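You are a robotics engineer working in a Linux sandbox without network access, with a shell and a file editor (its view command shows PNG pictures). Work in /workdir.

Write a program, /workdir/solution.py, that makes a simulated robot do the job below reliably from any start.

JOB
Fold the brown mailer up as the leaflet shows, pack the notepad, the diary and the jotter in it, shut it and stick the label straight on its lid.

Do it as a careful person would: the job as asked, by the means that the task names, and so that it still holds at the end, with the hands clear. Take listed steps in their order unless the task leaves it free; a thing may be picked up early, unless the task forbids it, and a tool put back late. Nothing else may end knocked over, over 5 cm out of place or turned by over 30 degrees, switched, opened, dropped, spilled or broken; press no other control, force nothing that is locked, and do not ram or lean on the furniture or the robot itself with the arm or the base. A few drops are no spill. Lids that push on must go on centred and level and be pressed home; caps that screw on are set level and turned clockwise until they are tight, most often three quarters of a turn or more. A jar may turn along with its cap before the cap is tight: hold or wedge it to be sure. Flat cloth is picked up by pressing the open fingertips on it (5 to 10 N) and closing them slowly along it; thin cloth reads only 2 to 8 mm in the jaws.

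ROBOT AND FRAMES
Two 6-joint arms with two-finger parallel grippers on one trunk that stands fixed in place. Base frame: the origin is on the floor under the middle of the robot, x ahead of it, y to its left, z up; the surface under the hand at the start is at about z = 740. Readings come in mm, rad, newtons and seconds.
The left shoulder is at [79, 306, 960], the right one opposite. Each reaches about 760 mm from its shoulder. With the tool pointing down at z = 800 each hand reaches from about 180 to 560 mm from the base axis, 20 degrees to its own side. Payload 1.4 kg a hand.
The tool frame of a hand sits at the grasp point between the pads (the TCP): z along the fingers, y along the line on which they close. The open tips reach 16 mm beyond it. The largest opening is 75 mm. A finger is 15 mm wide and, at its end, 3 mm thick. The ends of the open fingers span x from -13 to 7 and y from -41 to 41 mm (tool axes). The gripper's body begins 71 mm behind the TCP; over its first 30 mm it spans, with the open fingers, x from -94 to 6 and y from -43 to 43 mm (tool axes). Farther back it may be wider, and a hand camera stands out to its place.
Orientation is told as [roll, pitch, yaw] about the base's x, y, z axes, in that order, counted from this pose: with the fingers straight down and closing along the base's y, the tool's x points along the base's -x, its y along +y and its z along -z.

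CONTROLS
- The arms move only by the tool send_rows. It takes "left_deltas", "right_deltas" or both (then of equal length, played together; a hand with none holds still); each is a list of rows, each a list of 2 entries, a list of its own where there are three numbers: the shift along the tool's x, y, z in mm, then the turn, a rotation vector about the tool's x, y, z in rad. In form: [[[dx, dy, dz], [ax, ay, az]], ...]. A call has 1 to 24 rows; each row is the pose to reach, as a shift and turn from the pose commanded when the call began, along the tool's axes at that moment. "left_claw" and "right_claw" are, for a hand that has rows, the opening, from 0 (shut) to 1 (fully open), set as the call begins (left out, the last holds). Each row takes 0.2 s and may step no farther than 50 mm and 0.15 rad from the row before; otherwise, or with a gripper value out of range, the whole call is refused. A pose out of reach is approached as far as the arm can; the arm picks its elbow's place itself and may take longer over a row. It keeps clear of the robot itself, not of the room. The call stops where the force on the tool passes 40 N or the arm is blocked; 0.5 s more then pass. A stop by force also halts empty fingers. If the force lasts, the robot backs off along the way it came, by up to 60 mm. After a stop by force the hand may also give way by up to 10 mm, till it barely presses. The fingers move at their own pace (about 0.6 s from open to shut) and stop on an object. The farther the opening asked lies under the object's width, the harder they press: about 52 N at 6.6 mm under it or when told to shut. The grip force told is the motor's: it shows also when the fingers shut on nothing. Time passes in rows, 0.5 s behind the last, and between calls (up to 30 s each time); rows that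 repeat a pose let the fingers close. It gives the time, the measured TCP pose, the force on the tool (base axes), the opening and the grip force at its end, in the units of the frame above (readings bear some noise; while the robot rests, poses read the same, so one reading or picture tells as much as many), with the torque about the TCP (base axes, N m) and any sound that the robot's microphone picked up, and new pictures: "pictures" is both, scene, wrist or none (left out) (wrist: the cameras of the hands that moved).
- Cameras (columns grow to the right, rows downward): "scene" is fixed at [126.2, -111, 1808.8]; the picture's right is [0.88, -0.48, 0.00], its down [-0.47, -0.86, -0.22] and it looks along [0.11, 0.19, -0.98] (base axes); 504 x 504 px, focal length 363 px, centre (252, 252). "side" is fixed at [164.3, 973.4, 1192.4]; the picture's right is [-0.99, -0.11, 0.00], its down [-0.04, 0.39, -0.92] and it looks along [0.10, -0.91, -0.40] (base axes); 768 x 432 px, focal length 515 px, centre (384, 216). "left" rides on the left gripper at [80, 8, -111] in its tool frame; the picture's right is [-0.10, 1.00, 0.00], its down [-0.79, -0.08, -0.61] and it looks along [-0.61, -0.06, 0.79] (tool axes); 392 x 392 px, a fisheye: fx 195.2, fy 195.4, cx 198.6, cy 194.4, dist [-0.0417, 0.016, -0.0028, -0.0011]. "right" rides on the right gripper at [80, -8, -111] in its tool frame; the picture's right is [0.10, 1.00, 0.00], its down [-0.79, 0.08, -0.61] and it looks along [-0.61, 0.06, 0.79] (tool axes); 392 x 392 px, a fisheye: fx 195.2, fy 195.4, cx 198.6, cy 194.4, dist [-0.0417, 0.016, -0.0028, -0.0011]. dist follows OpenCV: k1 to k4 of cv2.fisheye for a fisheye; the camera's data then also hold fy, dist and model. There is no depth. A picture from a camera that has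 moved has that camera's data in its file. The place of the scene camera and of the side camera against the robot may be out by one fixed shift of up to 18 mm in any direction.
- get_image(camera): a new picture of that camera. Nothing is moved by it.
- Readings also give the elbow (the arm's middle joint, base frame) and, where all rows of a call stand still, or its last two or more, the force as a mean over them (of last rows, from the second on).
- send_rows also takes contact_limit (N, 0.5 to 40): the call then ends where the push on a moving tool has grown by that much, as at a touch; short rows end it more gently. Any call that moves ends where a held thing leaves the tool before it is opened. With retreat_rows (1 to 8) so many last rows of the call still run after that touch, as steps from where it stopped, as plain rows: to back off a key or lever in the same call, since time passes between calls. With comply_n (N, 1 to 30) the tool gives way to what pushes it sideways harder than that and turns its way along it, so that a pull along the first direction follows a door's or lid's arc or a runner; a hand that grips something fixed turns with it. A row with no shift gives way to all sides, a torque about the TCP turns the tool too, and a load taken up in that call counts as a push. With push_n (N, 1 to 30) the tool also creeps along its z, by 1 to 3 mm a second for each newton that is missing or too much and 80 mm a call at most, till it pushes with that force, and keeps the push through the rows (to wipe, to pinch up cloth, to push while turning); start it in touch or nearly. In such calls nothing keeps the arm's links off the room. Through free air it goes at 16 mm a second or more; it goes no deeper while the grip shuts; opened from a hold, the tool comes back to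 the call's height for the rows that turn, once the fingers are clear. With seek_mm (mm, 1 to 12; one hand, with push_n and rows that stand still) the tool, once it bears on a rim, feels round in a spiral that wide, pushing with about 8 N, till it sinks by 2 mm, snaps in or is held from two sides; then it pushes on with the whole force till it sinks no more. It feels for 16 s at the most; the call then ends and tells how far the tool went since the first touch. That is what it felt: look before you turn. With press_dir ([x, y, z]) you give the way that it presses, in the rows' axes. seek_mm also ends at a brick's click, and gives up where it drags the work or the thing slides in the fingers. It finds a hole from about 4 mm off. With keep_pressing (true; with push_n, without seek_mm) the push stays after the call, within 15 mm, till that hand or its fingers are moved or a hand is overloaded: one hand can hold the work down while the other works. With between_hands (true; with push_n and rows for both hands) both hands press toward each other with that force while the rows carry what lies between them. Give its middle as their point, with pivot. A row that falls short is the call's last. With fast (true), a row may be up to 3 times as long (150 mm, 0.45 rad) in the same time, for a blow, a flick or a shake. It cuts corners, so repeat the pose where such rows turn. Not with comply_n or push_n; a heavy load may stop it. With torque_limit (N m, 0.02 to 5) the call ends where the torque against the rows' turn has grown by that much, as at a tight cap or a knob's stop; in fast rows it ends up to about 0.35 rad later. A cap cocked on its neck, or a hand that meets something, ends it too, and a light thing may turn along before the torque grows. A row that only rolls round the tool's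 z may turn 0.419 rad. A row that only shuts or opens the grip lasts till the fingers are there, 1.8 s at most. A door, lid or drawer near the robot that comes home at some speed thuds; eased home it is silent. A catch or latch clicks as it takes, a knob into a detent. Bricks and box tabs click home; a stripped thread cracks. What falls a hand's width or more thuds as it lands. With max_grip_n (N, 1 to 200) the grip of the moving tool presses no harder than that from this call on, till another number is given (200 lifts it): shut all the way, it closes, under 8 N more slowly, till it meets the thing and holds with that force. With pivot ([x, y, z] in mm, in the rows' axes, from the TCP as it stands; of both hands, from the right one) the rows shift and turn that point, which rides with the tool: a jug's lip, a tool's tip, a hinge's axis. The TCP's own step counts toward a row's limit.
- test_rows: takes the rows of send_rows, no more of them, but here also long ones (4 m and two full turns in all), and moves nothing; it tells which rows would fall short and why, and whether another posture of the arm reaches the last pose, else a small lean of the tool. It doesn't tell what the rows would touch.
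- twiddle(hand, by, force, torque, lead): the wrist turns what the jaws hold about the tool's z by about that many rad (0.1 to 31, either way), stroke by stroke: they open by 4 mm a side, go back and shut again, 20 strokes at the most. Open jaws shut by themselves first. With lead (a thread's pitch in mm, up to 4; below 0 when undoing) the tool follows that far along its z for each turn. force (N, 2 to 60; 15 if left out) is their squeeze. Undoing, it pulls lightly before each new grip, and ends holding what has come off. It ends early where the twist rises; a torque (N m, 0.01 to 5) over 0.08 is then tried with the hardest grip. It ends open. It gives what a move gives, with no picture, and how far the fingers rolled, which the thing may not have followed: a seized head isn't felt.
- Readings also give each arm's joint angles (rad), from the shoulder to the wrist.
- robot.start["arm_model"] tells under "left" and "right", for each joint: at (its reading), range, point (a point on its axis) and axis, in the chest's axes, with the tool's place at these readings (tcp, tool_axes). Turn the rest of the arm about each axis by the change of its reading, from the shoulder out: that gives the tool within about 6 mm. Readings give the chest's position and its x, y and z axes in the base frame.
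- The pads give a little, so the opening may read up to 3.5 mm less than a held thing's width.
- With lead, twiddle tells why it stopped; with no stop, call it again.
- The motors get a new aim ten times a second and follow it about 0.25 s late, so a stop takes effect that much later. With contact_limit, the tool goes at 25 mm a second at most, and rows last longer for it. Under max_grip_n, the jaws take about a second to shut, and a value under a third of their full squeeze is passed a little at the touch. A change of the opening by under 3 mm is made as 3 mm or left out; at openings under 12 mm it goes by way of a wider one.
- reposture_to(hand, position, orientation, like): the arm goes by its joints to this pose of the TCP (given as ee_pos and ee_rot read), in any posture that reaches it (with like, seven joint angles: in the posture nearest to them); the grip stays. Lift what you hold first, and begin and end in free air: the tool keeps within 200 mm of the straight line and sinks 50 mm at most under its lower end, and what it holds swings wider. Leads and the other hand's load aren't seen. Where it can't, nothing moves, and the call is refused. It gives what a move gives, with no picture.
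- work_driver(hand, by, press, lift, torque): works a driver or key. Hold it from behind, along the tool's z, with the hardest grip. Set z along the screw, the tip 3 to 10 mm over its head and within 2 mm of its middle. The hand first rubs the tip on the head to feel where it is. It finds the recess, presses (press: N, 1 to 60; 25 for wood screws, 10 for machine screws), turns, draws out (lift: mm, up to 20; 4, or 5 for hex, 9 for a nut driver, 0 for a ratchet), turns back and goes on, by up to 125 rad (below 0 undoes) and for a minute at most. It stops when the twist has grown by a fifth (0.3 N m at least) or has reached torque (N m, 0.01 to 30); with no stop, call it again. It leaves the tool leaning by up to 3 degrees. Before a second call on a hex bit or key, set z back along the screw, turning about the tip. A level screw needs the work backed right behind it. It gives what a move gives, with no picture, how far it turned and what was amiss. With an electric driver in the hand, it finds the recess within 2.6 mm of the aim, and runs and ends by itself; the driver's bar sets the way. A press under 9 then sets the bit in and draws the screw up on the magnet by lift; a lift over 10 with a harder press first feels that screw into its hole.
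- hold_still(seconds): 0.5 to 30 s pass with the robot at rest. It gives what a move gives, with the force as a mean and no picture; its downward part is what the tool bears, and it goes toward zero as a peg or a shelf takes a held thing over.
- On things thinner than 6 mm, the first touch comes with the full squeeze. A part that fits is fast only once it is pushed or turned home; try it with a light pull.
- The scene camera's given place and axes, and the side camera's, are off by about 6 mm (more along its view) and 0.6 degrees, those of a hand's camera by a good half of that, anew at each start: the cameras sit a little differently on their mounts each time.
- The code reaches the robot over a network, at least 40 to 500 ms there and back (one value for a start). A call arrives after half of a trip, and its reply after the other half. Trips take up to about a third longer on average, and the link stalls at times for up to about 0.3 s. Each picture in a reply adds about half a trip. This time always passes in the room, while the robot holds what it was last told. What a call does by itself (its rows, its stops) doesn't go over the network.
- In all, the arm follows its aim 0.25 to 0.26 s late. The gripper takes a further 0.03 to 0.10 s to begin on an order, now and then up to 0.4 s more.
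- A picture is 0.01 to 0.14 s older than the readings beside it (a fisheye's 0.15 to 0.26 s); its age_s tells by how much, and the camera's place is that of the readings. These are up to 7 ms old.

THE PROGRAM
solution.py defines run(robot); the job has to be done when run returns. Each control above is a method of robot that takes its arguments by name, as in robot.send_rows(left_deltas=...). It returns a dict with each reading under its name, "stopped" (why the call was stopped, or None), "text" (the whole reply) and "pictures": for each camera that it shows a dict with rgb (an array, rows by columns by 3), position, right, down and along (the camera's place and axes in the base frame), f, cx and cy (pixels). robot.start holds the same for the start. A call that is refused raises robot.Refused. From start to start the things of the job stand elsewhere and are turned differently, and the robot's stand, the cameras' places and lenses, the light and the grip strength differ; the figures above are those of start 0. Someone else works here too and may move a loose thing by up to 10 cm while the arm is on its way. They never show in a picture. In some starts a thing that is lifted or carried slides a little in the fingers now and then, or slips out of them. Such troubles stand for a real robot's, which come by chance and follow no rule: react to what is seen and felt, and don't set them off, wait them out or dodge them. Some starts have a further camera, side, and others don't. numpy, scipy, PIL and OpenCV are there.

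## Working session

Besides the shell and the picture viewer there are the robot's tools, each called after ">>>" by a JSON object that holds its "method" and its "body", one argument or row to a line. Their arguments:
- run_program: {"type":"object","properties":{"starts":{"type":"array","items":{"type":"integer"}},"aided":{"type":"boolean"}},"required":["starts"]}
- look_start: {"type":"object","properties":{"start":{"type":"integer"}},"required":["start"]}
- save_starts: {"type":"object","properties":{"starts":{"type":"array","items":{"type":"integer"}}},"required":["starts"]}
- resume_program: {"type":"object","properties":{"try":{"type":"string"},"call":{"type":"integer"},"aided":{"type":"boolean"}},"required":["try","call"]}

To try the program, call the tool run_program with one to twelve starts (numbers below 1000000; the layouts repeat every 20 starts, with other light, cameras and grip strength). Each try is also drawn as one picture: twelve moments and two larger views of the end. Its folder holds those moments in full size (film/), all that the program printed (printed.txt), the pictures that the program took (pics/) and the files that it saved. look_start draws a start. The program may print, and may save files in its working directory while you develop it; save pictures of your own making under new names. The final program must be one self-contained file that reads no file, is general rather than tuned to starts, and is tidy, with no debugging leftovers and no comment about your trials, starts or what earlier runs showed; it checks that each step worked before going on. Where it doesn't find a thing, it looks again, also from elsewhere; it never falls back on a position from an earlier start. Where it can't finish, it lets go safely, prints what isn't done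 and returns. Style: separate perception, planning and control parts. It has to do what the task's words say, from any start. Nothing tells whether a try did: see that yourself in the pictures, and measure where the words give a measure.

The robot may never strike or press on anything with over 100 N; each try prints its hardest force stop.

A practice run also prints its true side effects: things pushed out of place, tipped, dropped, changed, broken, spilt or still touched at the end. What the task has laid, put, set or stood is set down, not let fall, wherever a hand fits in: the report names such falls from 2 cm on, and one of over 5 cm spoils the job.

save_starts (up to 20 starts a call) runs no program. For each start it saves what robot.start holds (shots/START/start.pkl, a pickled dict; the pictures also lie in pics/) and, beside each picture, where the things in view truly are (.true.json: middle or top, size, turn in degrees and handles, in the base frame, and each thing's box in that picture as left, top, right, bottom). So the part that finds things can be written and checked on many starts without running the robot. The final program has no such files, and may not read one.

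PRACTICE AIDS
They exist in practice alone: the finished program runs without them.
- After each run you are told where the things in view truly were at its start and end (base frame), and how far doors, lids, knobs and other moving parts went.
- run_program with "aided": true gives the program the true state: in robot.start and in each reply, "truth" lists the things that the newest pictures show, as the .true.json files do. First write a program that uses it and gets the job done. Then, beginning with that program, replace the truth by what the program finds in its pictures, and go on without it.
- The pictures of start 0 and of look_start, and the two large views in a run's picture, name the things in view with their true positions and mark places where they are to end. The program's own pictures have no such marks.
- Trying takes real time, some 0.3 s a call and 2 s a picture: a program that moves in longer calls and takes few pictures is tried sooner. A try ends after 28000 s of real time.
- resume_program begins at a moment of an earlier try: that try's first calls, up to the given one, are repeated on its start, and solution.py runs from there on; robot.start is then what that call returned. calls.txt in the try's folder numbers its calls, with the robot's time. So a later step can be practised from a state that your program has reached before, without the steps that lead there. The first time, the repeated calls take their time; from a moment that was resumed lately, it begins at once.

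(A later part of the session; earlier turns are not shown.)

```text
truly, parts that move: brown mailer left front ear turns from 90 (shut) to 0 (open) degrees: -0 at the start, -0 to -0 on the way, -0 at the end; brown mailer front wall turns from 90 (shut) to 0 (open) degrees: 0 at the start, 0 to 0 on the way, 0 at the end; brown mailer left outer wall turns from 90 (shut) to 0 (open) degrees: -0 at the start, -0 to -0 on the way, -0 at the end; brown mailer left wall top turns from 90 (shut) to 0 (open) degrees: 0 at the start, 0 to 0 on the way, 0 at the end; brown mailer left inner wall turns from 90 (shut) to 0 (open) degrees: 0 at the start, 0 to 0 on the way, 0 at the end; brown mailer right inner wall turns from 90 (shut) to 0 (open) degrees: 0 at the start, 0 to 0 on the way, 0 at the end; brown mailer left back ear turns from 90 (shut) to 0 (open) degrees: 0 at the start, 0 to 0 on the way, 0 at the end; brown mailer right wall top turns from 90 (shut) to 0 (open) degrees: 0 at the start, 0 to 0 on the way, 0 at the end

start 3: the program ran to its end; ended at 51 s after 32 calls; force stops 0; side effects: none; picture: runs/104_start3/film.png
truly, at the start (base frame, mm): brown mailer middle [353.0, 103.0, 741.0], turned -89.0 degrees; notepad middle [314.0, 564.0, 748.0], turned 166.0 degrees; brown mailer inside top [357.0, 104.0, 743.0], turned -89.0 degrees; diary middle [454.0, 553.0, 748.0], turned -152.0 degrees; jotter middle [511.0, 375.0, 748.0], turned 42.0 degrees; label middle [245.0, -223.0, 815.0], turned -55.0 degrees; brown mailer right front ear middle [269.0, -29.0, 741.0], turned to -0.0 degrees (shut 90.0, open 0.0); brown mailer front wall middle [265.0, 102.0, 741.0], turned to 0.0 degrees (shut 90.0, open 0.0); brown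 mailer right outer wall middle [356.0, -34.0, 741.0], turned to -0.0 degrees (shut 90.0, open 0.0); brown mailer right wall top middle [356.0, -66.0, 741.0], turned to 0.0 degrees (shut 90.0, open 0.0); brown mailer right inner wall middle [357.0, -98.0, 741.0], turned to 0.0 degrees (shut 90.0, open 0.0); brown mailer right back ear middle [442.0, -26.0, 741.0], turned to 0.0 degrees (shut 90.0, open 0.0); brown mailer left inner wall middle [350.0, 305.0, 741.0], turned to 0.0 degrees (shut 90.0, open 0.0); brown mailer back wall middle [441.0, 105.0, 741.0], turned to -0.0 degrees (shut 90.0, open 0.0); label feeder middle [276.0, -201.0, 777.0], turned -55.0 degrees; brown mailer left wall top middle [350.0, 273.0, 741.0], turned to 0.0 degrees (shut 90.0, open 0.0)
truly, at the end (base frame, mm): brown mailer middle [353.0, 103.0, 741.0], turned -89.0 degrees; notepad middle [314.0, 564.0, 748.0], turned 166.0 degrees; brown mailer inside top [357.0, 104.0, 743.0], turned -89.0 degrees; diary middle [454.0, 553.0, 748.0], turned -152.0 degrees; jotter middle [511.0, 375.0, 748.0], turned 42.0 degrees; label middle [245.0, -223.0, 815.0], turned -55.0 degrees; brown mailer right outer wall middle [356.0, -34.0, 741.0], turned to -0.0 degrees (shut 90.0, open 0.0); brown mailer left outer wall middle [351.0, 241.0, 741.0], turned to -0.0 degrees (shut 90.0, open 0.0); brown mailer right wall top middle [356.0, -66.0, 741.0], turned to 0.0 degrees (shut 90.0, open 0.0); brown mailer left wall top middle [350.0, 273.0, 741.0], turned to 0.0 degrees (shut 90.0, open 0.0); brown mailer right front ear middle [269.0, -29.0, 741.0], turned to -0.0 degrees (shut 90.0, open 0.0); brown mailer left back ear middle [438.0, 236.0, 741.0], turned to 0.0 degrees (shut 90.0, open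 0.0); brown mailer right back ear middle [442.0, -26.0, 741.0], turned to 0.0 degrees (shut 90.0, open 0.0); brown mailer left front ear middle [264.0, 233.0, 741.0], turned to -0.0 degrees (shut 90.0, open 0.0); brown mailer right inner wall middle [357.0, -98.0, 741.0], turned to 0.0 degrees (shut 90.0, open 0.0); brown mailer left inner wall middle [350.0, 305.0, 741.0], turned to 0.0 degrees (shut 90.0, open 0.0)
truly, parts that move: brown mailer right front ear turns from 90 (shut) to 0 (open) degrees: -0 at the start, -0 to -0 on the way, -0 at the end; brown mailer front wall turns from 90 (shut) to 0 (open) degrees: 0 at the start, 0 to 0 on the way, 0 at the end; brown mailer right outer wall turns from 90 (shut) to 0 (open) degrees: -0 at the start, -0 to -0 on the way, -0 at the end; brown mailer right wall top turns from 90 (shut) to 0 (open) degrees: 0 at the start, 0 to 0 on the way, 0 at the end; brown mailer right inner wall turns from 90 (shut) to 0 (open) degrees: 0 at the start, 0 to 0 on the way, 0 at the end; brown mailer right back ear turns from 90 (shut) to 0 (open) degrees: 0 at the start, 0 to 0 on the way, 0 at the end; brown mailer left inner wall turns from 90 (shut) to 0 (open) degrees: 0 at the start, 0 to 0 on the way, 0 at the end; brown mailer back wall turns from 90 (shut) to 0 (open) degrees: -0 at the start, -0 to -0 on the way, -0 at the end

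start 5: the program ran to its end; ended at 55 s after 32 calls; force stops 0; side effects: none; picture: runs/104_start5/film.png
truly, at the start (base frame, mm): brown mailer middle [333.0, 7.0, 741.0], turned -97.0 degrees; notepad middle [252.0, 469.0, 748.0], turned 24.0 degrees; brown mailer inside top [337.0, 6.0, 743.0], turned -97.0 degrees; diary middle [395.0, 364.0, 748.0], turned 93.0 degrees; jotter middle [486.0, 336.0, 748.0], turned -78.0 degrees; label middle [294.0, -288.0, 815.0], turned -113.0 degrees; brown mailer front wall middle [245.0, 17.0, 741.0], turned to 0.0 degrees (shut 90.0, open 0.0); brown mailer right front ear middle [231.0, -113.0, 741.0], turned to -0.0 degrees (shut 90.0, open 0.0); brown mailer right outer wall middle [317.0, -130.0, 741.0], turned to -0.0 degrees (shut 90.0, open 0.0); brown mailer right wall top middle [313.0, -162.0, 741.0], turned to -0.0 degrees (shut 90.0, open 0.0); brown mailer back wall middle [420.0, -4.0, 742.0], turned to 0.0 degrees (shut 90.0, open 0.0); brown mailer right back ear middle [403.0, -134.0, 742.0], turned to -0.0 degrees (shut 90.0, open 0.0); brown mailer right inner wall middle [309.0, -194.0, 741.0], turned to -0.0 degrees (shut 90.0, open 0.0); brown mailer left front ear middle [262.0, 147.0, 741.0], turned to -0.0 degrees (shut 90.0, open 0.0); brown mailer left outer wall middle [349.0, 143.0, 741.0], turned to -0.0 degrees (shut 90.0, open 0.0); brown mailer left wall top middle [353.0, 175.0, 741.0], turned to -0.0 degrees (shut 90.0, open 0.0)
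truly, at the end (base frame, mm): brown mailer middle [333.0, 7.0, 741.0], turned -97.0 degrees; notepad middle [252.0, 469.0, 748.0], turned 24.0 degrees; brown mailer inside top [337.0, 6.0, 743.0], turned -97.0 degrees; diary middle [395.0, 364.0, 748.0], turned 93.0 degrees; jotter middle [486.0, 336.0, 748.0], turned -78.0 degrees; label middle [294.0, -288.0, 815.0], turned -113.0 degrees; brown mailer right outer wall middle [317.0, -130.0, 741.0], turned to -0.0 degrees (shut 90.0, open 0.0); brown mailer left outer wall middle [349.0, 143.0, 741.0], turned to -0.0 degrees (shut 90.0, open 0.0); brown mailer right wall top middle [313.0, -162.0, 741.0], turned to -0.0 degrees (shut 90.0, open 0.0); brown mailer right back ear middle [403.0, -134.0, 742.0], turned to -0.0 degrees (shut 90.0, open 0.0); brown mailer left front ear middle [262.0, 147.0, 741.0], turned to -0.0 degrees (shut 90.0, open 0.0); brown mailer left wall top middle [353.0, 175.0, 741.0], turned to -0.0 degrees (shut 90.0, open 0.0); brown mailer right inner wall middle [309.0, -194.0, 741.0], turned to -0.0 degrees (shut 90.0, open 0.0); brown mailer right front ear middle [231.0, -113.0, 741.0], turned to -0.0 degrees (shut 90.0, open 0.0); brown mailer front wall middle [245.0, 17.0, 741.0], turned to 0.0 degrees (shut 90.0, open 0.0); brown mailer left back ear middle [434.0, 127.0, 742.0], turned to 0.0 degrees (shut 90.0, open 0.0)
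truly, parts that move: brown mailer front wall turns from 90 (shut) to 0 (open) degrees: 0 at the start, 0 to 0 on the way, 0 at the end; brown mailer right front ear turns from 90 (shut) to 0 (open) degrees: -0 at the start, -0 to -0 on the way, -0 at the end; brown mailer right outer wall turns from 90 (shut) to 0 (open) degrees: -0 at the start, -0 to -0 on the way, -0 at the end; brown mailer right wall top turns from 90 (shut) to 0 (open) degrees: -0 at the start, -0 to -0 on the way, -0 at the end; brown mailer back wall turns from 90 (shut) to 0 (open) degrees: 0 at the start, 0 to 0 on the way, 0 at the end; brown mailer right back ear turns from 90 (shut) to 0 (open) degrees: -0 at the start, -0 to -0 on the way, -0 at the end; brown mailer right inner wall turns from 90 (shut) to 0 (open) degrees: -0 at the start, -0 to -0 on the way, -0 at the end; brown mailer left front ear turns from 90 (shut) to 0 (open) degrees: -0 at the start, -0 to -0 on the way, -0 at the end

start 6: the program ran to its end; ended at 50 s after 32 calls; force stops 0; side effects: none; picture: runs/104_start6/film.png
truly, at the start (base frame, mm): brown mailer middle [308.0, 43.0, 741.0], turned -94.0 degrees; notepad middle [228.0, 411.0, 748.0], turned -172.0 degrees; brown mailer inside top [312.0, 43.0, 743.0], turned -94.0 degrees; diary middle [419.0, 458.0, 748.0], turned -47.0 degrees; jotter middle [546.0, 340.0, 748.0], turned 119.0 degrees; label middle [406.0, -203.0, 815.0], turned -95.0 degrees; brown mailer front wall middle [221.0, 48.0, 741.0], turned to 0.0 degrees (shut 90.0, open 0.0); brown mailer left inner wall middle [321.0, 244.0, 741.0], turned to 0.0 degrees (shut 90.0, open 0.0); brown mailer left wall top middle [319.0, 212.0, 741.0], turned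 to 0.0 degrees (shut 90.0, open 0.0); brown mailer right front ear middle [213.0, -82.0, 741.0], turned to -0.0 degrees (shut 90.0, open 0.0); brown mailer right outer wall middle [299.0, -94.0, 741.0], turned to 0.0 degrees (shut 90.0, open 0.0); brown mailer back wall middle [396.0, 37.0, 741.0], turned to -0.0 degrees (shut 90.0, open 0.0); brown mailer left outer wall middle [317.0, 180.0, 741.0], turned to 0.0 degrees (shut 90.0, open 0.0); brown mailer right wall top middle [297.0, -127.0, 741.0], turned to 0.0 degrees (shut 90.0, open 0.0); brown mailer left front ear middle [230.0, 179.0, 741.0], turned to -0.0 degrees (shut 90.0, open 0.0); brown mailer left back ear middle [403.0, 168.0, 741.0], turned to 0.0 degrees (shut 90.0, open 0.0)
truly, at the end (base frame, mm): brown mailer middle [308.0, 43.0, 741.0], turned -94.0 degrees; notepad middle [228.0, 411.0, 748.0], turned -172.0 degrees; brown mailer inside top [312.0, 43.0, 743.0], turned -94.0 degrees; diary middle [419.0, 458.0, 748.0], turned -47.0 degrees; jotter middle [546.0, 340.0, 748.0], turned 119.0 degrees; label middle [406.0, -203.0, 815.0], turned -95.0 degrees; brown mailer left outer wall middle [317.0, 180.0, 741.0], turned to 0.0 degrees (shut 90.0, open 0.0); brown mailer right outer wall middle [299.0, -94.0, 741.0], turned to 0.0 degrees (shut 90.0, open 0.0); brown mailer left wall top middle [319.0, 212.0, 741.0], turned to 0.0 degrees (shut 90.0, open 0.0); brown mailer right back ear middle [386.0, -93.0, 741.0], turned to 0.0 degrees (shut 90.0, open 0.0); brown mailer right wall top middle [297.0, -127.0, 741.0], turned to 0.0 degrees (shut 90.0, open 0.0); brown mailer left back ear middle [403.0, 168.0, 741.0], turned to 0.0 degrees (shut 90.0, open 0.0); brown mailer left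 front ear middle [230.0, 179.0, 741.0], turned to -0.0 degrees (shut 90.0, open 0.0); brown mailer left inner wall middle [321.0, 244.0, 741.0], turned to 0.0 degrees (shut 90.0, open 0.0); brown mailer right front ear middle [213.0, -82.0, 741.0], turned to -0.0 degrees (shut 90.0, open 0.0); brown mailer right inner wall middle [295.0, -158.0, 741.0], turned to 0.0 degrees (shut 90.0, open 0.0)
truly, parts that move: brown mailer front wall turns from 90 (shut) to 0 (open) degrees: 0 at the start, 0 to 0 on the way, 0 at the end; brown mailer left inner wall turns from 90 (shut) to 0 (open) degrees: 0 at the start, 0 to 0 on the way, 0 at the end; brown mailer left wall top turns from 90 (shut) to 0 (open) degrees: 0 at the start, 0 to 0 on the way, 0 at the end; brown mailer right front ear turns from 90 (shut) to 0 (open) degrees: -0 at the start, -0 to -0 on the way, -0 at the end; brown mailer right outer wall turns from 90 (shut) to 0 (open) degrees: 0 at the start, 0 to 0 on the way, 0 at the end; brown mailer back wall turns from 90 (shut) to 0 (open) degrees: -0 at the start, -0 to -0 on the way, -0 at the end; brown mailer left outer wall turns from 90 (shut) to 0 (open) degrees: 0 at the start, 0 to 0 on the way, 0 at the end; brown mailer right wall top turns from 90 (shut) to 0 (open) degrees: 0 at the start, 0 to 0 on the way, 0 at the end

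start 8: the program ran to its end; ended at 49 s after 32 calls; force stops 0; side effects: none; picture: runs/104_start8/film.png
truly, at the start (base frame, mm): brown mailer middle [422.0, -48.0, 741.0], turned -117.0 degrees; notepad middle [329.0, 241.0, 748.0], turned -89.0 degrees; brown mailer inside top [426.0, -49.0, 743.0], turned -117.0 degrees; diary middle [505.0, 324.0, 748.0], turned 72.0 degrees; jotter middle [629.0, 169.0, 748.0], turned 8.0 degrees; label middle [554.0, -349.0, 815.0], turned -94.0 degrees; brown mailer right front ear middle [286.0, -125.0, 741.0], turned to -0.0 degrees (shut 90.0, open 0.0); brown mailer right outer wall middle [360.0, -170.0, 741.0], turned to -0.0 degrees (shut 90.0, open 0.0); brown mailer right wall top middle [345.0, -199.0, 741.0], turned to 0.0 degrees (shut 90.0, open 0.0); brown mailer right inner wall middle [331.0, -227.0, 741.0], turned to 0.0 degrees (shut 90.0, open 0.0); brown mailer front wall middle [344.0, -8.0, 741.0], turned to 0.0 degrees (shut 90.0, open 0.0); brown mailer left front ear middle [404.0, 108.0, 741.0], turned to -0.0 degrees (shut 90.0, open 0.0); brown mailer right back ear middle [440.0, -204.0, 741.0], turned to 0.0 degrees (shut 90.0, open 0.0); brown mailer back wall middle [501.0, -87.0, 741.0], turned to -0.0 degrees (shut 90.0, open 0.0); brown mailer left outer wall middle [484.0, 75.0, 741.0], turned to -0.0 degrees (shut 90.0, open 0.0); brown mailer left wall top middle [499.0, 104.0, 741.0], turned to 0.0 degrees (shut 90.0, open 0.0)
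truly, at the end (base frame, mm): brown mailer middle [422.0, -48.0, 741.0], turned -117.0 degrees; notepad middle [329.0, 241.0, 748.0], turned -89.0 degrees; brown mailer inside top [426.0, -49.0, 743.0], turned -117.0 degrees; diary middle [505.0, 324.0, 748.0], turned 72.0 degrees; jotter middle [629.0, 169.0, 748.0], turned 8.0 degrees; label middle [554.0, -349.0, 815.0], turned -94.0 degrees; brown mailer right outer wall middle [360.0, -170.0, 741.0], turned to -0.0 degrees (shut 90.0, open 0.0); brown mailer front wall middle [344.0, -8.0, 741.0], turned to 0.0 degrees (shut 90.0, open 0.0); brown mailer right wall top middle [345.0, -199.0, 741.0], turned to 0.0 degrees (shut 90.0, open 0.0); brown mailer left front ear middle [404.0, 108.0, 741.0], turned to -0.0 degrees (shut 90.0, open 0.0); brown mailer right front ear middle [286.0, -125.0, 741.0], turned to -0.0 degrees (shut 90.0, open 0.0); brown mailer right inner wall middle [331.0, -227.0, 741.0], turned to 0.0 degrees (shut 90.0, open 0.0); brown mailer right back ear middle [440.0, -204.0, 741.0], turned to 0.0 degrees (shut 90.0, open 0.0); brown mailer left outer wall middle [484.0, 75.0, 741.0], turned to -0.0 degrees (shut 90.0, open 0.0); brown mailer left wall top middle [499.0, 104.0, 741.0], turned to 0.0 degrees (shut 90.0, open 0.0); brown mailer back wall middle [501.0, -87.0, 741.0], turned to -0.0 degrees (shut 90.0, open 0.0)
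truly, parts that move: brown mailer right front ear turns from 90 (shut) to 0 (open) degrees: -0 at the start, -0 to -0 on the way, -0 at the end; brown mailer right outer wall turns from 90 (shut) to 0 (open) degrees: -0 at the start, -0 to -0 on the way, -0 at the end; brown mailer right wall top turns from 90 (shut) to 0 (open) degrees: 0 at the start, 0 to 0 on the way, 0 at the end; brown mailer right inner wall turns from 90 (shut) to 0 (open) degrees: 0 at the start, 0 to 0 on the way, 0 at the end; brown mailer front wall turns from 90 (shut) to 0 (open) degrees: 0 at the start, 0 to 0 on the way, 0 at the end; brown mailer left front ear turns from 90 (shut) to 0 (open) degrees: -0 at the start, -0 to -0 on the way, -0 at the end; brown mailer right back ear turns from 90 (shut) to 0 (open) degrees: 0 at the start, 0 to 0 on the way, 0 at the end; brown mailer back wall turns from 90 (shut) to 0 (open) degrees: -0 at the start, -0 to -0 on the way, -0 at the end

start 10: the program ran to its end; ended at 62 s after 32 calls; force stops 0; side effects: none; picture: runs/104_start10/film.png
truly, at the start (base frame, mm): brown mailer middle [249.0, -35.0, 741.0], turned -81.0 degrees; notepad middle [499.0, 280.0, 748.0], turned -34.0 degrees; brown mailer inside top [253.0, -35.0, 743.0], turned -81.0 degrees; diary middle [220.0, 232.0, 748.0], turned 175.0 degrees; jotter middle [486.0, 165.0, 748.0], turned -14.0 degrees; label middle [357.0, -345.0, 815.0], turned -126.0 degrees; brown mailer right outer wall middle [270.0, -171.0, 741.0], turned to 0.0 degrees (shut 90.0, open 0.0); brown mailer back wall middle [336.0, -21.0, 741.0], turned to -0.0 degrees (shut 90.0, open 0.0); brown mailer right back ear middle [355.0, -151.0, 741.0], turned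 to 0.0 degrees (shut 90.0, open 0.0); brown mailer right wall top middle [275.0, -203.0, 741.0], turned to 0.0 degrees (shut 90.0, open 0.0); brown mailer front wall middle [162.0, -49.0, 741.0], turned to 0.0 degrees (shut 90.0, open 0.0); brown mailer right front ear middle [184.0, -178.0, 741.0], turned to -0.0 degrees (shut 90.0, open 0.0); brown mailer right inner wall middle [281.0, -234.0, 741.0], turned to 0.0 degrees (shut 90.0, open 0.0); brown mailer lid middle [421.0, -8.0, 741.0], turned to -0.0 degrees (shut 90.0, open 0.0); brown mailer right lid wing middle [441.0, -124.0, 741.0], turned to 0.0 degrees (shut 90.0, open 0.0); brown mailer left outer wall middle [227.0, 100.0, 741.0], turned to 0.0 degrees (shut 90.0, open 0.0)
truly, at the end (base frame, mm): brown mailer middle [249.0, -35.0, 741.0], turned -81.0 degrees; notepad middle [499.0, 280.0, 748.0], turned -34.0 degrees; brown mailer inside top [253.0, -35.0, 743.0], turned -81.0 degrees; diary middle [220.0, 232.0, 748.0], turned 175.0 degrees; jotter middle [486.0, 165.0, 748.0], turned -14.0 degrees; label middle [357.0, -345.0, 815.0], turned -126.0 degrees; brown mailer right back ear middle [355.0, -151.0, 741.0], turned to 0.0 degrees (shut 90.0, open 0.0); brown mailer left back ear middle [313.0, 108.0, 741.0], turned to 0.0 degrees (shut 90.0, open 0.0); brown mailer back wall middle [336.0, -21.0, 741.0], turned to -0.0 degrees (shut 90.0, open 0.0); brown mailer right outer wall middle [270.0, -171.0, 741.0], turned to 0.0 degrees (shut 90.0, open 0.0); brown mailer left lid wing middle [403.0, 109.0, 741.0], turned to 0.0 degrees (shut 90.0, open 0.0); brown mailer right wall top middle [275.0, -203.0, 741.0], turned to 0.0 degrees (shut 90.0, open 0.0); brown mailer right lid wing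 middle [441.0, -124.0, 741.0], turned to 0.0 degrees (shut 90.0, open 0.0); brown mailer lid middle [421.0, -8.0, 741.0], turned to -0.0 degrees (shut 90.0, open 0.0); brown mailer right inner wall middle [281.0, -234.0, 741.0], turned to 0.0 degrees (shut 90.0, open 0.0); brown mailer left outer wall middle [227.0, 100.0, 741.0], turned to 0.0 degrees (shut 90.0, open 0.0)
truly, parts that move: brown mailer right outer wall turns from 90 (shut) to 0 (open) degrees: 0 at the start, 0 to 0 on the way, 0 at the end; brown mailer back wall turns from 90 (shut) to 0 (open) degrees: -0 at the start, -0 to -0 on the way, -0 at the end; brown mailer right back ear turns from 90 (shut) to 0 (open) degrees: 0 at the start, 0 to 0 on the way, 0 at the end; brown mailer right wall top turns from 90 (shut) to 0 (open) degrees: 0 at the start, 0 to 0 on the way, 0 at the end; brown mailer front wall turns from 90 (shut) to 0 (open) degrees: 0 at the start, 0 to 0 on the way, 0 at the end; brown mailer right front ear turns from 90 (shut) to 0 (open) degrees: -0 at the start, -0 to -0 on the way, -0 at the end; brown mailer right inner wall turns from 90 (shut) to 0 (open) degrees: 0 at the start, 0 to 0 on the way, 0 at the end; brown mailer lid turns from 90 (shut) to 0 (open) degrees: -0 at the start, -0 to -0 on the way, -0 at the end

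start 12: the program ran to its end; ended at 56 s after 32 calls; force stops 0; side effects: none; picture: runs/104_start12/film.png
truly, at the start (base frame, mm): brown mailer middle [310.0, -102.0, 741.0], turned -79.0 degrees; notepad middle [219.0, 289.0, 748.0], turned 153.0 degrees; brown mailer inside top [314.0, -101.0, 743.0], turned -79.0 degrees; diary middle [435.0, 223.0, 748.0], turned 27.0 degrees; jotter middle [569.0, 172.0, 748.0], turned 1.0 degrees; label middle [361.0, -398.0, 815.0], turned -120.0 degrees; brown mailer back wall middle [397.0, -84.0, 741.0], turned to -0.0 degrees (shut 90.0, open 0.0); brown mailer front wall middle [224.0, -119.0, 741.0], turned to 0.0 degrees (shut 90.0, open 0.0); brown mailer right outer wall middle [338.0, -237.0, 741.0], turned to 0.0 degrees (shut 90.0, open 0.0); brown mailer right back ear middle [421.0, -213.0, 741.0], turned to 0.0 degrees (shut 90.0, open 0.0); brown mailer right front ear middle [251.0, -248.0, 741.0], turned to -0.0 degrees (shut 90.0, open 0.0); brown mailer right wall top middle [344.0, -268.0, 741.0], turned to 0.0 degrees (shut 90.0, open 0.0); brown mailer left outer wall middle [283.0, 33.0, 741.0], turned to 0.0 degrees (shut 90.0, open 0.0); brown mailer left back ear middle [369.0, 44.0, 741.0], turned to 0.0 degrees (shut 90.0, open 0.0); brown mailer left front ear middle [199.0, 9.0, 741.0], turned to -0.0 degrees (shut 90.0, open 0.0); brown mailer lid middle [481.0, -67.0, 741.0], turned to -0.0 degrees (shut 90.0, open 0.0)
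truly, at the end (base frame, mm): brown mailer middle [310.0, -102.0, 741.0], turned -79.0 degrees; notepad middle [219.0, 289.0, 748.0], turned 153.0 degrees; brown mailer inside top [314.0, -101.0, 743.0], turned -79.0 degrees; diary middle [435.0, 223.0, 748.0], turned 27.0 degrees; jotter middle [569.0, 172.0, 748.0], turned 1.0 degrees; label middle [361.0, -398.0, 815.0], turned -120.0 degrees; brown mailer right outer wall middle [338.0, -237.0, 741.0], turned to 0.0 degrees (shut 90.0, open 0.0); brown mailer left back ear middle [369.0, 44.0, 741.0], turned to 0.0 degrees (shut 90.0, open 0.0); brown mailer left outer wall middle [283.0, 33.0, 741.0], turned to 0.0 degrees (shut 90.0, open 0.0); brown mailer right wall top middle [344.0, -268.0, 741.0], turned to 0.0 degrees (shut 90.0, open 0.0); brown mailer right back ear middle [421.0, -213.0, 741.0], turned to 0.0 degrees (shut 90.0, open 0.0); brown mailer back wall middle [397.0, -84.0, 741.0], turned to -0.0 degrees (shut 90.0, open 0.0); brown mailer left wall top middle [276.0, 65.0, 741.0], turned to 0.0 degrees (shut 90.0, open 0.0); brown mailer right inner wall middle [350.0, -300.0, 741.0], turned to 0.0 degrees (shut 90.0, open 0.0); brown mailer right front ear middle [251.0, -248.0, 741.0], turned to -0.0 degrees (shut 90.0, open 0.0); brown mailer left inner wall middle [270.0, 96.0, 741.0], turned to 0.0 degrees (shut 90.0, open 0.0)
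truly, parts that move: brown mailer back wall turns from 90 (shut) to 0 (open) degrees: -0 at the start, -0 to -0 on the way, -0 at the end; brown mailer front wall turns from 90 (shut) to 0 (open) degrees: 0 at the start, 0 to 0 on the way, 0 at the end; brown mailer right outer wall turns from 90 (shut) to 0 (open) degrees: 0 at the start, 0 to 0 on the way, 0 at the end; brown mailer right back ear turns from 90 (shut) to 0 (open) degrees: 0 at the start, 0 to 0 on the way, 0 at the end; brown mailer right front ear turns from 90 (shut) to 0 (open) degrees: -0 at the start, -0 to -0 on the way, -0 at the end; brown mailer right wall top turns from 90 (shut) to 0 (open) degrees: 0 at the start, 0 to 0 on the way, 0 at the end; brown mailer left outer wall turns from 90 (shut) to 0 (open) degrees: 0 at the start, 0 to 0 on the way, 0 at the end; brown mailer left back ear turns from 90 (shut) to 0 (open) degrees: 0 at the start, 0 to 0 on the way, 0 at the end

start 14: the program ran to its end; ended at 61 s after 32 calls; force stops 0; side effects: none; picture: runs/104_start14/film.png
truly, at the start (base frame, mm): brown mailer middle [360.0, 73.0, 741.0], turned -90.0 degrees; notepad middle [290.0, 380.0, 748.0], turned -83.0 degrees; brown mailer inside top [364.0, 72.0, 743.0], turned -90.0 degrees; diary middle [402.0, 365.0, 748.0], turned 111.0 degrees; jotter middle [539.0, 346.0, 748.0], turned -61.0 degrees; label middle [404.0, -226.0, 815.0], turned -97.0 degrees; brown mailer right front ear middle [273.0, -58.0, 741.0], turned to -0.0 degrees (shut 90.0, open 0.0); brown mailer front wall middle [272.0, 73.0, 741.0], turned to 0.0 degrees (shut 90.0, open 0.0); brown mailer right outer wall middle [360.0, -65.0, 741.0], turned to -0.0 degrees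 (shut 90.0, open 0.0); brown mailer right wall top middle [360.0, -97.0, 741.0], turned to 0.0 degrees (shut 90.0, open 0.0); brown mailer right inner wall middle [359.0, -129.0, 741.0], turned to 0.0 degrees (shut 90.0, open 0.0); brown mailer left front ear middle [274.0, 204.0, 741.0], turned to -0.0 degrees (shut 90.0, open 0.0); brown mailer left inner wall middle [361.0, 274.0, 741.0], turned to 0.0 degrees (shut 90.0, open 0.0); brown mailer left wall top middle [361.0, 242.0, 741.0], turned to 0.0 degrees (shut 90.0, open 0.0); brown mailer left outer wall middle [361.0, 210.0, 741.0], turned to -0.0 degrees (shut 90.0, open 0.0); brown mailer right back ear middle [446.0, -59.0, 741.0], turned to 0.0 degrees (shut 90.0, open 0.0)
truly, at the end (base frame, mm): brown mailer middle [360.0, 73.0, 741.0], turned -90.0 degrees; notepad middle [290.0, 380.0, 748.0], turned -83.0 degrees; brown mailer inside top [364.0, 72.0, 743.0], turned -90.0 degrees; diary middle [402.0, 365.0, 748.0], turned 111.0 degrees; jotter middle [539.0, 346.0, 748.0], turned -61.0 degrees; label middle [404.0, -226.0, 815.0], turned -97.0 degrees; brown mailer left outer wall middle [361.0, 210.0, 741.0], turned to -0.0 degrees (shut 90.0, open 0.0); brown mailer right outer wall middle [360.0, -65.0, 741.0], turned to -0.0 degrees (shut 90.0, open 0.0); brown mailer left wall top middle [361.0, 242.0, 741.0], turned to 0.0 degrees (shut 90.0, open 0.0); brown mailer right wall top middle [360.0, -97.0, 741.0], turned to 0.0 degrees (shut 90.0, open 0.0); brown mailer left front ear middle [274.0, 204.0, 741.0], turned to -0.0 degrees (shut 90.0, open 0.0); brown mailer right front ear middle [273.0, -58.0, 741.0], turned to -0.0 degrees (shut 90.0, open 0.0); brown mailer left back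 ear middle [447.0, 203.0, 741.0], turned to 0.0 degrees (shut 90.0, open 0.0); brown mailer right back ear middle [446.0, -59.0, 741.0], turned to 0.0 degrees (shut 90.0, open 0.0); brown mailer left inner wall middle [361.0, 274.0, 741.0], turned to 0.0 degrees (shut 90.0, open 0.0); brown mailer right inner wall middle [359.0, -129.0, 741.0], turned to 0.0 degrees (shut 90.0, open 0.0)
truly, parts that move: brown mailer right front ear turns from 90 (shut) to 0 (open) degrees: -0 at the start, -0 to -0 on the way, -0 at the end; brown mailer front wall turns from 90 (shut) to 0 (open) degrees: 0 at the start, 0 to 0 on the way, 0 at the end; brown mailer right outer wall turns from 90 (shut) to 0 (open) degrees: -0 at the start, -0 to -0 on the way, -0 at the end; brown mailer right wall top turns from 90 (shut) to 0 (open) degrees: 0 at the start, 0 to 0 on the way, 0 at the end; brown mailer right inner wall turns from 90 (shut) to 0 (open) degrees: 0 at the start, 0 to 0 on the way, 0 at the end; brown mailer left front ear turns from 90 (shut) to 0 (open) degrees: -0 at the start, -0 to -0 on the way, -0 at the end; brown mailer left inner wall turns from 90 (shut) to 0 (open) degrees: 0 at the start, 0 to 0 on the way, 0 at the end; brown mailer left wall top turns from 90 (shut) to 0 (open) degrees: 0 at the start, 0 to 0 on the way, 0 at the end

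start 17: the program ran to its end; ended at 54 s after 32 calls; force stops 0; side effects: none; picture: runs/104_start17/film.png
truly, at the start (base frame, mm): brown mailer middle [413.0, 83.0, 741.0], turned -108.0 degrees; notepad middle [314.0, 399.0, 748.0], turned 102.0 degrees; brown mailer inside top [416.0, 82.0, 743.0], turned -108.0 degrees; diary middle [488.0, 427.0, 748.0], turned 89.0 degrees; jotter middle [627.0, 350.0, 748.0], turned -63.0 degrees; label middle [421.0, -219.0, 815.0], turned -97.0 degrees; brown mailer right front ear middle [290.0, -15.0, 741.0], turned to -0.0 degrees (shut 90.0, open 0.0); brown mailer right wall top middle [361.0, -78.0, 741.0], turned to 0.0 degrees (shut 90.0, open 0.0); brown mailer right outer wall middle [370.0, -47.0, 741.0], turned to 0.0 degrees (shut 90.0, open 0.0); brown mailer right inner wall middle [351.0, -108.0, 741.0], turned to 0.0 degrees (shut 90.0, open 0.0); brown mailer left front ear middle [370.0, 235.0, 741.0], turned to -0.0 degrees (shut 90.0, open 0.0); brown mailer front wall middle [329.0, 110.0, 741.0], turned to 0.0 degrees (shut 90.0, open 0.0); brown mailer left inner wall middle [474.0, 275.0, 741.0], turned to 0.0 degrees (shut 90.0, open 0.0); brown mailer right back ear middle [455.0, -68.0, 741.0], turned to 0.0 degrees (shut 90.0, open 0.0); brown mailer left wall top middle [465.0, 245.0, 741.0], turned to 0.0 degrees (shut 90.0, open 0.0); brown mailer left outer wall middle [455.0, 214.0, 741.0], turned to 0.0 degrees (shut 90.0, open 0.0)
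truly, at the end (base frame, mm): brown mailer middle [413.0, 83.0, 741.0], turned -108.0 degrees; notepad middle [314.0, 399.0, 748.0], turned 102.0 degrees; brown mailer inside top [416.0, 82.0, 743.0], turned -108.0 degrees; diary middle [488.0, 427.0, 748.0], turned 89.0 degrees; jotter middle [627.0, 350.0, 748.0], turned -63.0 degrees; label middle [421.0, -219.0, 815.0], turned -97.0 degrees; brown mailer right outer wall middle [370.0, -47.0, 741.0], turned to 0.0 degrees (shut 90.0, open 0.0); brown mailer left front ear middle [370.0, 235.0, 741.0], turned to -0.0 degrees (shut 90.0, open 0.0); brown mailer right wall top middle [361.0, -78.0, 741.0], turned to 0.0 degrees (shut 90.0, open 0.0); brown mailer left outer wall middle [455.0, 214.0, 741.0], turned to 0.0 degrees (shut 90.0, open 0.0); brown mailer front wall middle [329.0, 110.0, 741.0], turned to 0.0 degrees (shut 90.0, open 0.0); brown mailer right front ear middle [290.0, -15.0, 741.0], turned to -0.0 degrees (shut 90.0, open 0.0); brown mailer right back ear middle [455.0, -68.0, 741.0], turned to 0.0 degrees (shut 90.0, open 0.0); brown mailer left wall top middle [465.0, 245.0, 741.0], turned to 0.0 degrees (shut 90.0, open 0.0); brown mailer right inner wall middle [351.0, -108.0, 741.0], turned to 0.0 degrees (shut 90.0, open 0.0); brown mailer left inner wall middle [474.0, 275.0, 741.0], turned to 0.0 degrees (shut 90.0, open 0.0)
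truly, parts that move: brown mailer right front ear turns from 90 (shut) to 0 (open) degrees: -0 at the start, -0 to -0 on the way, -0 at the end; brown mailer right wall top turns from 90 (shut) to 0 (open) degrees: 0 at the start, 0 to 0 on the way, 0 at the end; brown mailer right outer wall turns from 90 (shut) to 0 (open) degrees: 0 at the start, 0 to 0 on the way, 0 at the end; brown mailer right inner wall turns from 90 (shut) to 0 (open) degrees: 0 at the start, 0 to 0 on the way, 0 at the end; brown mailer left front ear turns from 90 (shut) to 0 (open) degrees: -0 at the start, -0 to -0 on the way, -0 at the end; brown mailer front wall turns from 90 (shut) to 0 (open) degrees: 0 at the start, 0 to 0 on the way, 0 at the end; brown mailer left inner wall turns from 90 (shut) to 0 (open) degrees: 0 at the start, 0 to 0 on the way, 0 at the end; brown mailer right back ear turns from 90 (shut) to 0 (open) degrees: 0 at the start, 0 to 0 on the way, 0 at the end

start 18: the program ran to its end; ended at 49 s after 32 calls; force stops 0; side effects: none; picture: runs/104_start18/film.png
truly, at the start (base frame, mm): brown mailer middle [407.0, -66.0, 741.0], turned -60.0 degrees; notepad middle [336.0, 329.0, 748.0], turned -76.0 degrees; brown mailer inside top [410.0, -64.0, 743.0], turned -60.0 degrees; diary middle [506.0, 238.0, 748.0], turned -119.0 degrees; jotter middle [491.0, 373.0, 748.0], turned 60.0 degrees; label middle [604.0, -322.0, 815.0], turned -59.0 degrees; brown mailer left inner wall middle [307.0, 109.0, 741.0], turned to 0.0 degrees (shut 90.0, open 0.0); brown mailer left wall top middle [323.0, 82.0, 741.0], turned to 0.0 degrees (shut 90.0, open 0.0); brown mailer left outer wall middle [339.0, 54.0, 741.0], turned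 to 0.0 degrees (shut 90.0, open 0.0); brown mailer left back ear middle [417.0, 91.0, 741.0], turned to 0.0 degrees (shut 90.0, open 0.0); brown mailer left front ear middle [267.0, 5.0, 741.0], turned to -0.0 degrees (shut 90.0, open 0.0); brown mailer left lid wing middle [501.0, 124.0, 741.0], turned to 0.0 degrees (shut 90.0, open 0.0); brown mailer right front ear middle [397.0, -223.0, 741.0], turned to -0.0 degrees (shut 90.0, open 0.0); brown mailer back wall middle [483.0, -22.0, 741.0], turned to -0.0 degrees (shut 90.0, open 0.0); brown mailer front wall middle [331.0, -109.0, 741.0], turned to 0.0 degrees (shut 90.0, open 0.0); brown mailer right inner wall middle [507.0, -241.0, 741.0], turned to 0.0 degrees (shut 90.0, open 0.0)
truly, at the end (base frame, mm): brown mailer middle [407.0, -66.0, 741.0], turned -60.0 degrees; notepad middle [336.0, 329.0, 748.0], turned -76.0 degrees; brown mailer inside top [410.0, -64.0, 743.0], turned -60.0 degrees; diary middle [506.0, 238.0, 748.0], turned -119.0 degrees; jotter middle [491.0, 373.0, 748.0], turned 60.0 degrees; label middle [604.0, -322.0, 815.0], turned -59.0 degrees; brown mailer left outer wall middle [339.0, 54.0, 741.0], turned to 0.0 degrees (shut 90.0, open 0.0); brown mailer front wall middle [331.0, -109.0, 741.0], turned to 0.0 degrees (shut 90.0, open 0.0); brown mailer left wall top middle [323.0, 82.0, 741.0], turned to 0.0 degrees (shut 90.0, open 0.0); brown mailer left back ear middle [417.0, 91.0, 741.0], turned to 0.0 degrees (shut 90.0, open 0.0); brown mailer right front ear middle [397.0, -223.0, 741.0], turned to -0.0 degrees (shut 90.0, open 0.0); brown mailer left inner wall middle [307.0, 109.0, 741.0], turned to 0.0 degrees (shut 90.0, open 0.0); brown mailer right outer wall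 middle [475.0, -185.0, 741.0], turned to 0.0 degrees (shut 90.0, open 0.0); brown mailer left front ear middle [267.0, 5.0, 741.0], turned to -0.0 degrees (shut 90.0, open 0.0); brown mailer back wall middle [483.0, -22.0, 741.0], turned to -0.0 degrees (shut 90.0, open 0.0); brown mailer right wall top middle [491.0, -213.0, 741.0], turned to 0.0 degrees (shut 90.0, open 0.0)
truly, parts that move: brown mailer left inner wall turns from 90 (shut) to 0 (open) degrees: 0 at the start, 0 to 0 on the way, 0 at the end; brown mailer left wall top turns from 90 (shut) to 0 (open) degrees: 0 at the start, 0 to 0 on the way, 0 at the end; brown mailer left outer wall turns from 90 (shut) to 0 (open) degrees: 0 at the start, 0 to 0 on the way, 0 at the end; brown mailer left back ear turns from 90 (shut) to 0 (open) degrees: 0 at the start, 0 to 0 on the way, 0 at the end; brown mailer left front ear turns from 90 (shut) to 0 (open) degrees: -0 at the start, -0 to -0 on the way, -0 at the end; brown mailer left lid wing turns from 90 (shut) to 0 (open) degrees: 0 at the start, 0 to 0 on the way, 0 at the end; brown mailer right front ear turns from 90 (shut) to 0 (open) degrees: -0 at the start, -0 to -0 on the way, -0 at the end; brown mailer back wall turns from 90 (shut) to 0 (open) degrees: -0 at the start, -0 to -0 on the way, -0 at the end
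```

```bash
cd /workdir; for d in runs/104_*; do echo $d $(cat $d/log.txt | sed 's/True/T/g; s/False/F/g; s/, //g' | tr '\n' ' '); done
```

```text
runs/104_start0 blank [286. 52. 740.] 18.0 [TT] [TT][TT][TT][TT][TT][TT][TT][TT][TT] offset [-3. 1.4 0. ] -0.14 CK survey 32 cpu 23.231927818000003
runs/104_start1 blank [ 374. -112. 740.] 14.0 [TT] [TT][TT][TT][TT][TT][TT][TT][TT][TT] offset [-10.8 1.3 0. ] 0.24 CK survey 32 cpu 24.704506847
runs/104_start10 blank [250. -48. 740.] 10.0 [TT] [TT][TT][TT][TT][TT][TT][TT][TT][TT] offset [-3.5 -3.6 0. ] -1.34 CK survey 32 cpu 24.551363569
runs/104_start12 blank [306. -96. 740.] 12.0 [TT] [TT][TT][TT][TT][TT][TT][TT][TT][TT] offset [-13. 0.5 0. ] 0.11 CK survey 32 cpu 24.517727998999998
runs/104_start14 blank [358. 76. 740.] 0.0 [TT] [TT][TT][TT][TT][TT][TT][TT][TT][TT] offset [1.7 3.3 0. ] 0.1 CK survey 32 cpu 24.415866901
runs/104_start17 blank [418. 88. 740.] -18.0 [TT] [TT][TT][TT][TT][TT][TT][TT][TT][TT] offset [-5.1 -3. 0. ] -0.29 CK survey 32 cpu 23.884193612
runs/104_start18 blank [398. -60. 740.] 28.0 [TT] [TT][TT][TT][TT][TT][TT][TT][TT][TT] offset [-0.4 -0.1 0. ] 0.25 CK survey 32 cpu 24.463775184000003
runs/104_start2 blank [410. 28. 740.] -32.0 [TT] [TT][TT][TT][TT][TT][TT][TT][TT][TT] offset [-6.1 1.8 0. ] 0.47 CK survey 32 cpu 25.644148054000002
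runs/104_start3 blank [346. 96. 740.] 0.0 [TT] [TT][TT][TT][TT][TT][TT][TT][TT][TT] offset [-4. -2. 0.] -0.29 CK survey 32 cpu 24.101436252
runs/104_start5 blank [318. -8. 740.] -4.0 [TT] [TT][TT][TT][TT][TT][TT][TT][TT][TT] offset [ 1.7 -3.9 0. ] -0.69 CK survey 32 cpu 23.923709395
runs/104_start6 blank [306. 48. 740.] -6.000000000000001 [TT] [TT][TT][TT][TT][TT][TT][TT][TT][TT] offset [12.2 1.7 0. ] 0.3 CK survey 32 cpu 24.162647067
runs/104_start8 blank [414. -52. 740.] -28.0 [TT] [TT][TT][TT][TT][TT][TT][TT][TT][TT] offset [6.9 1.6 0. ] 0.59 CK survey 32 cpu 23.809676418000002
```

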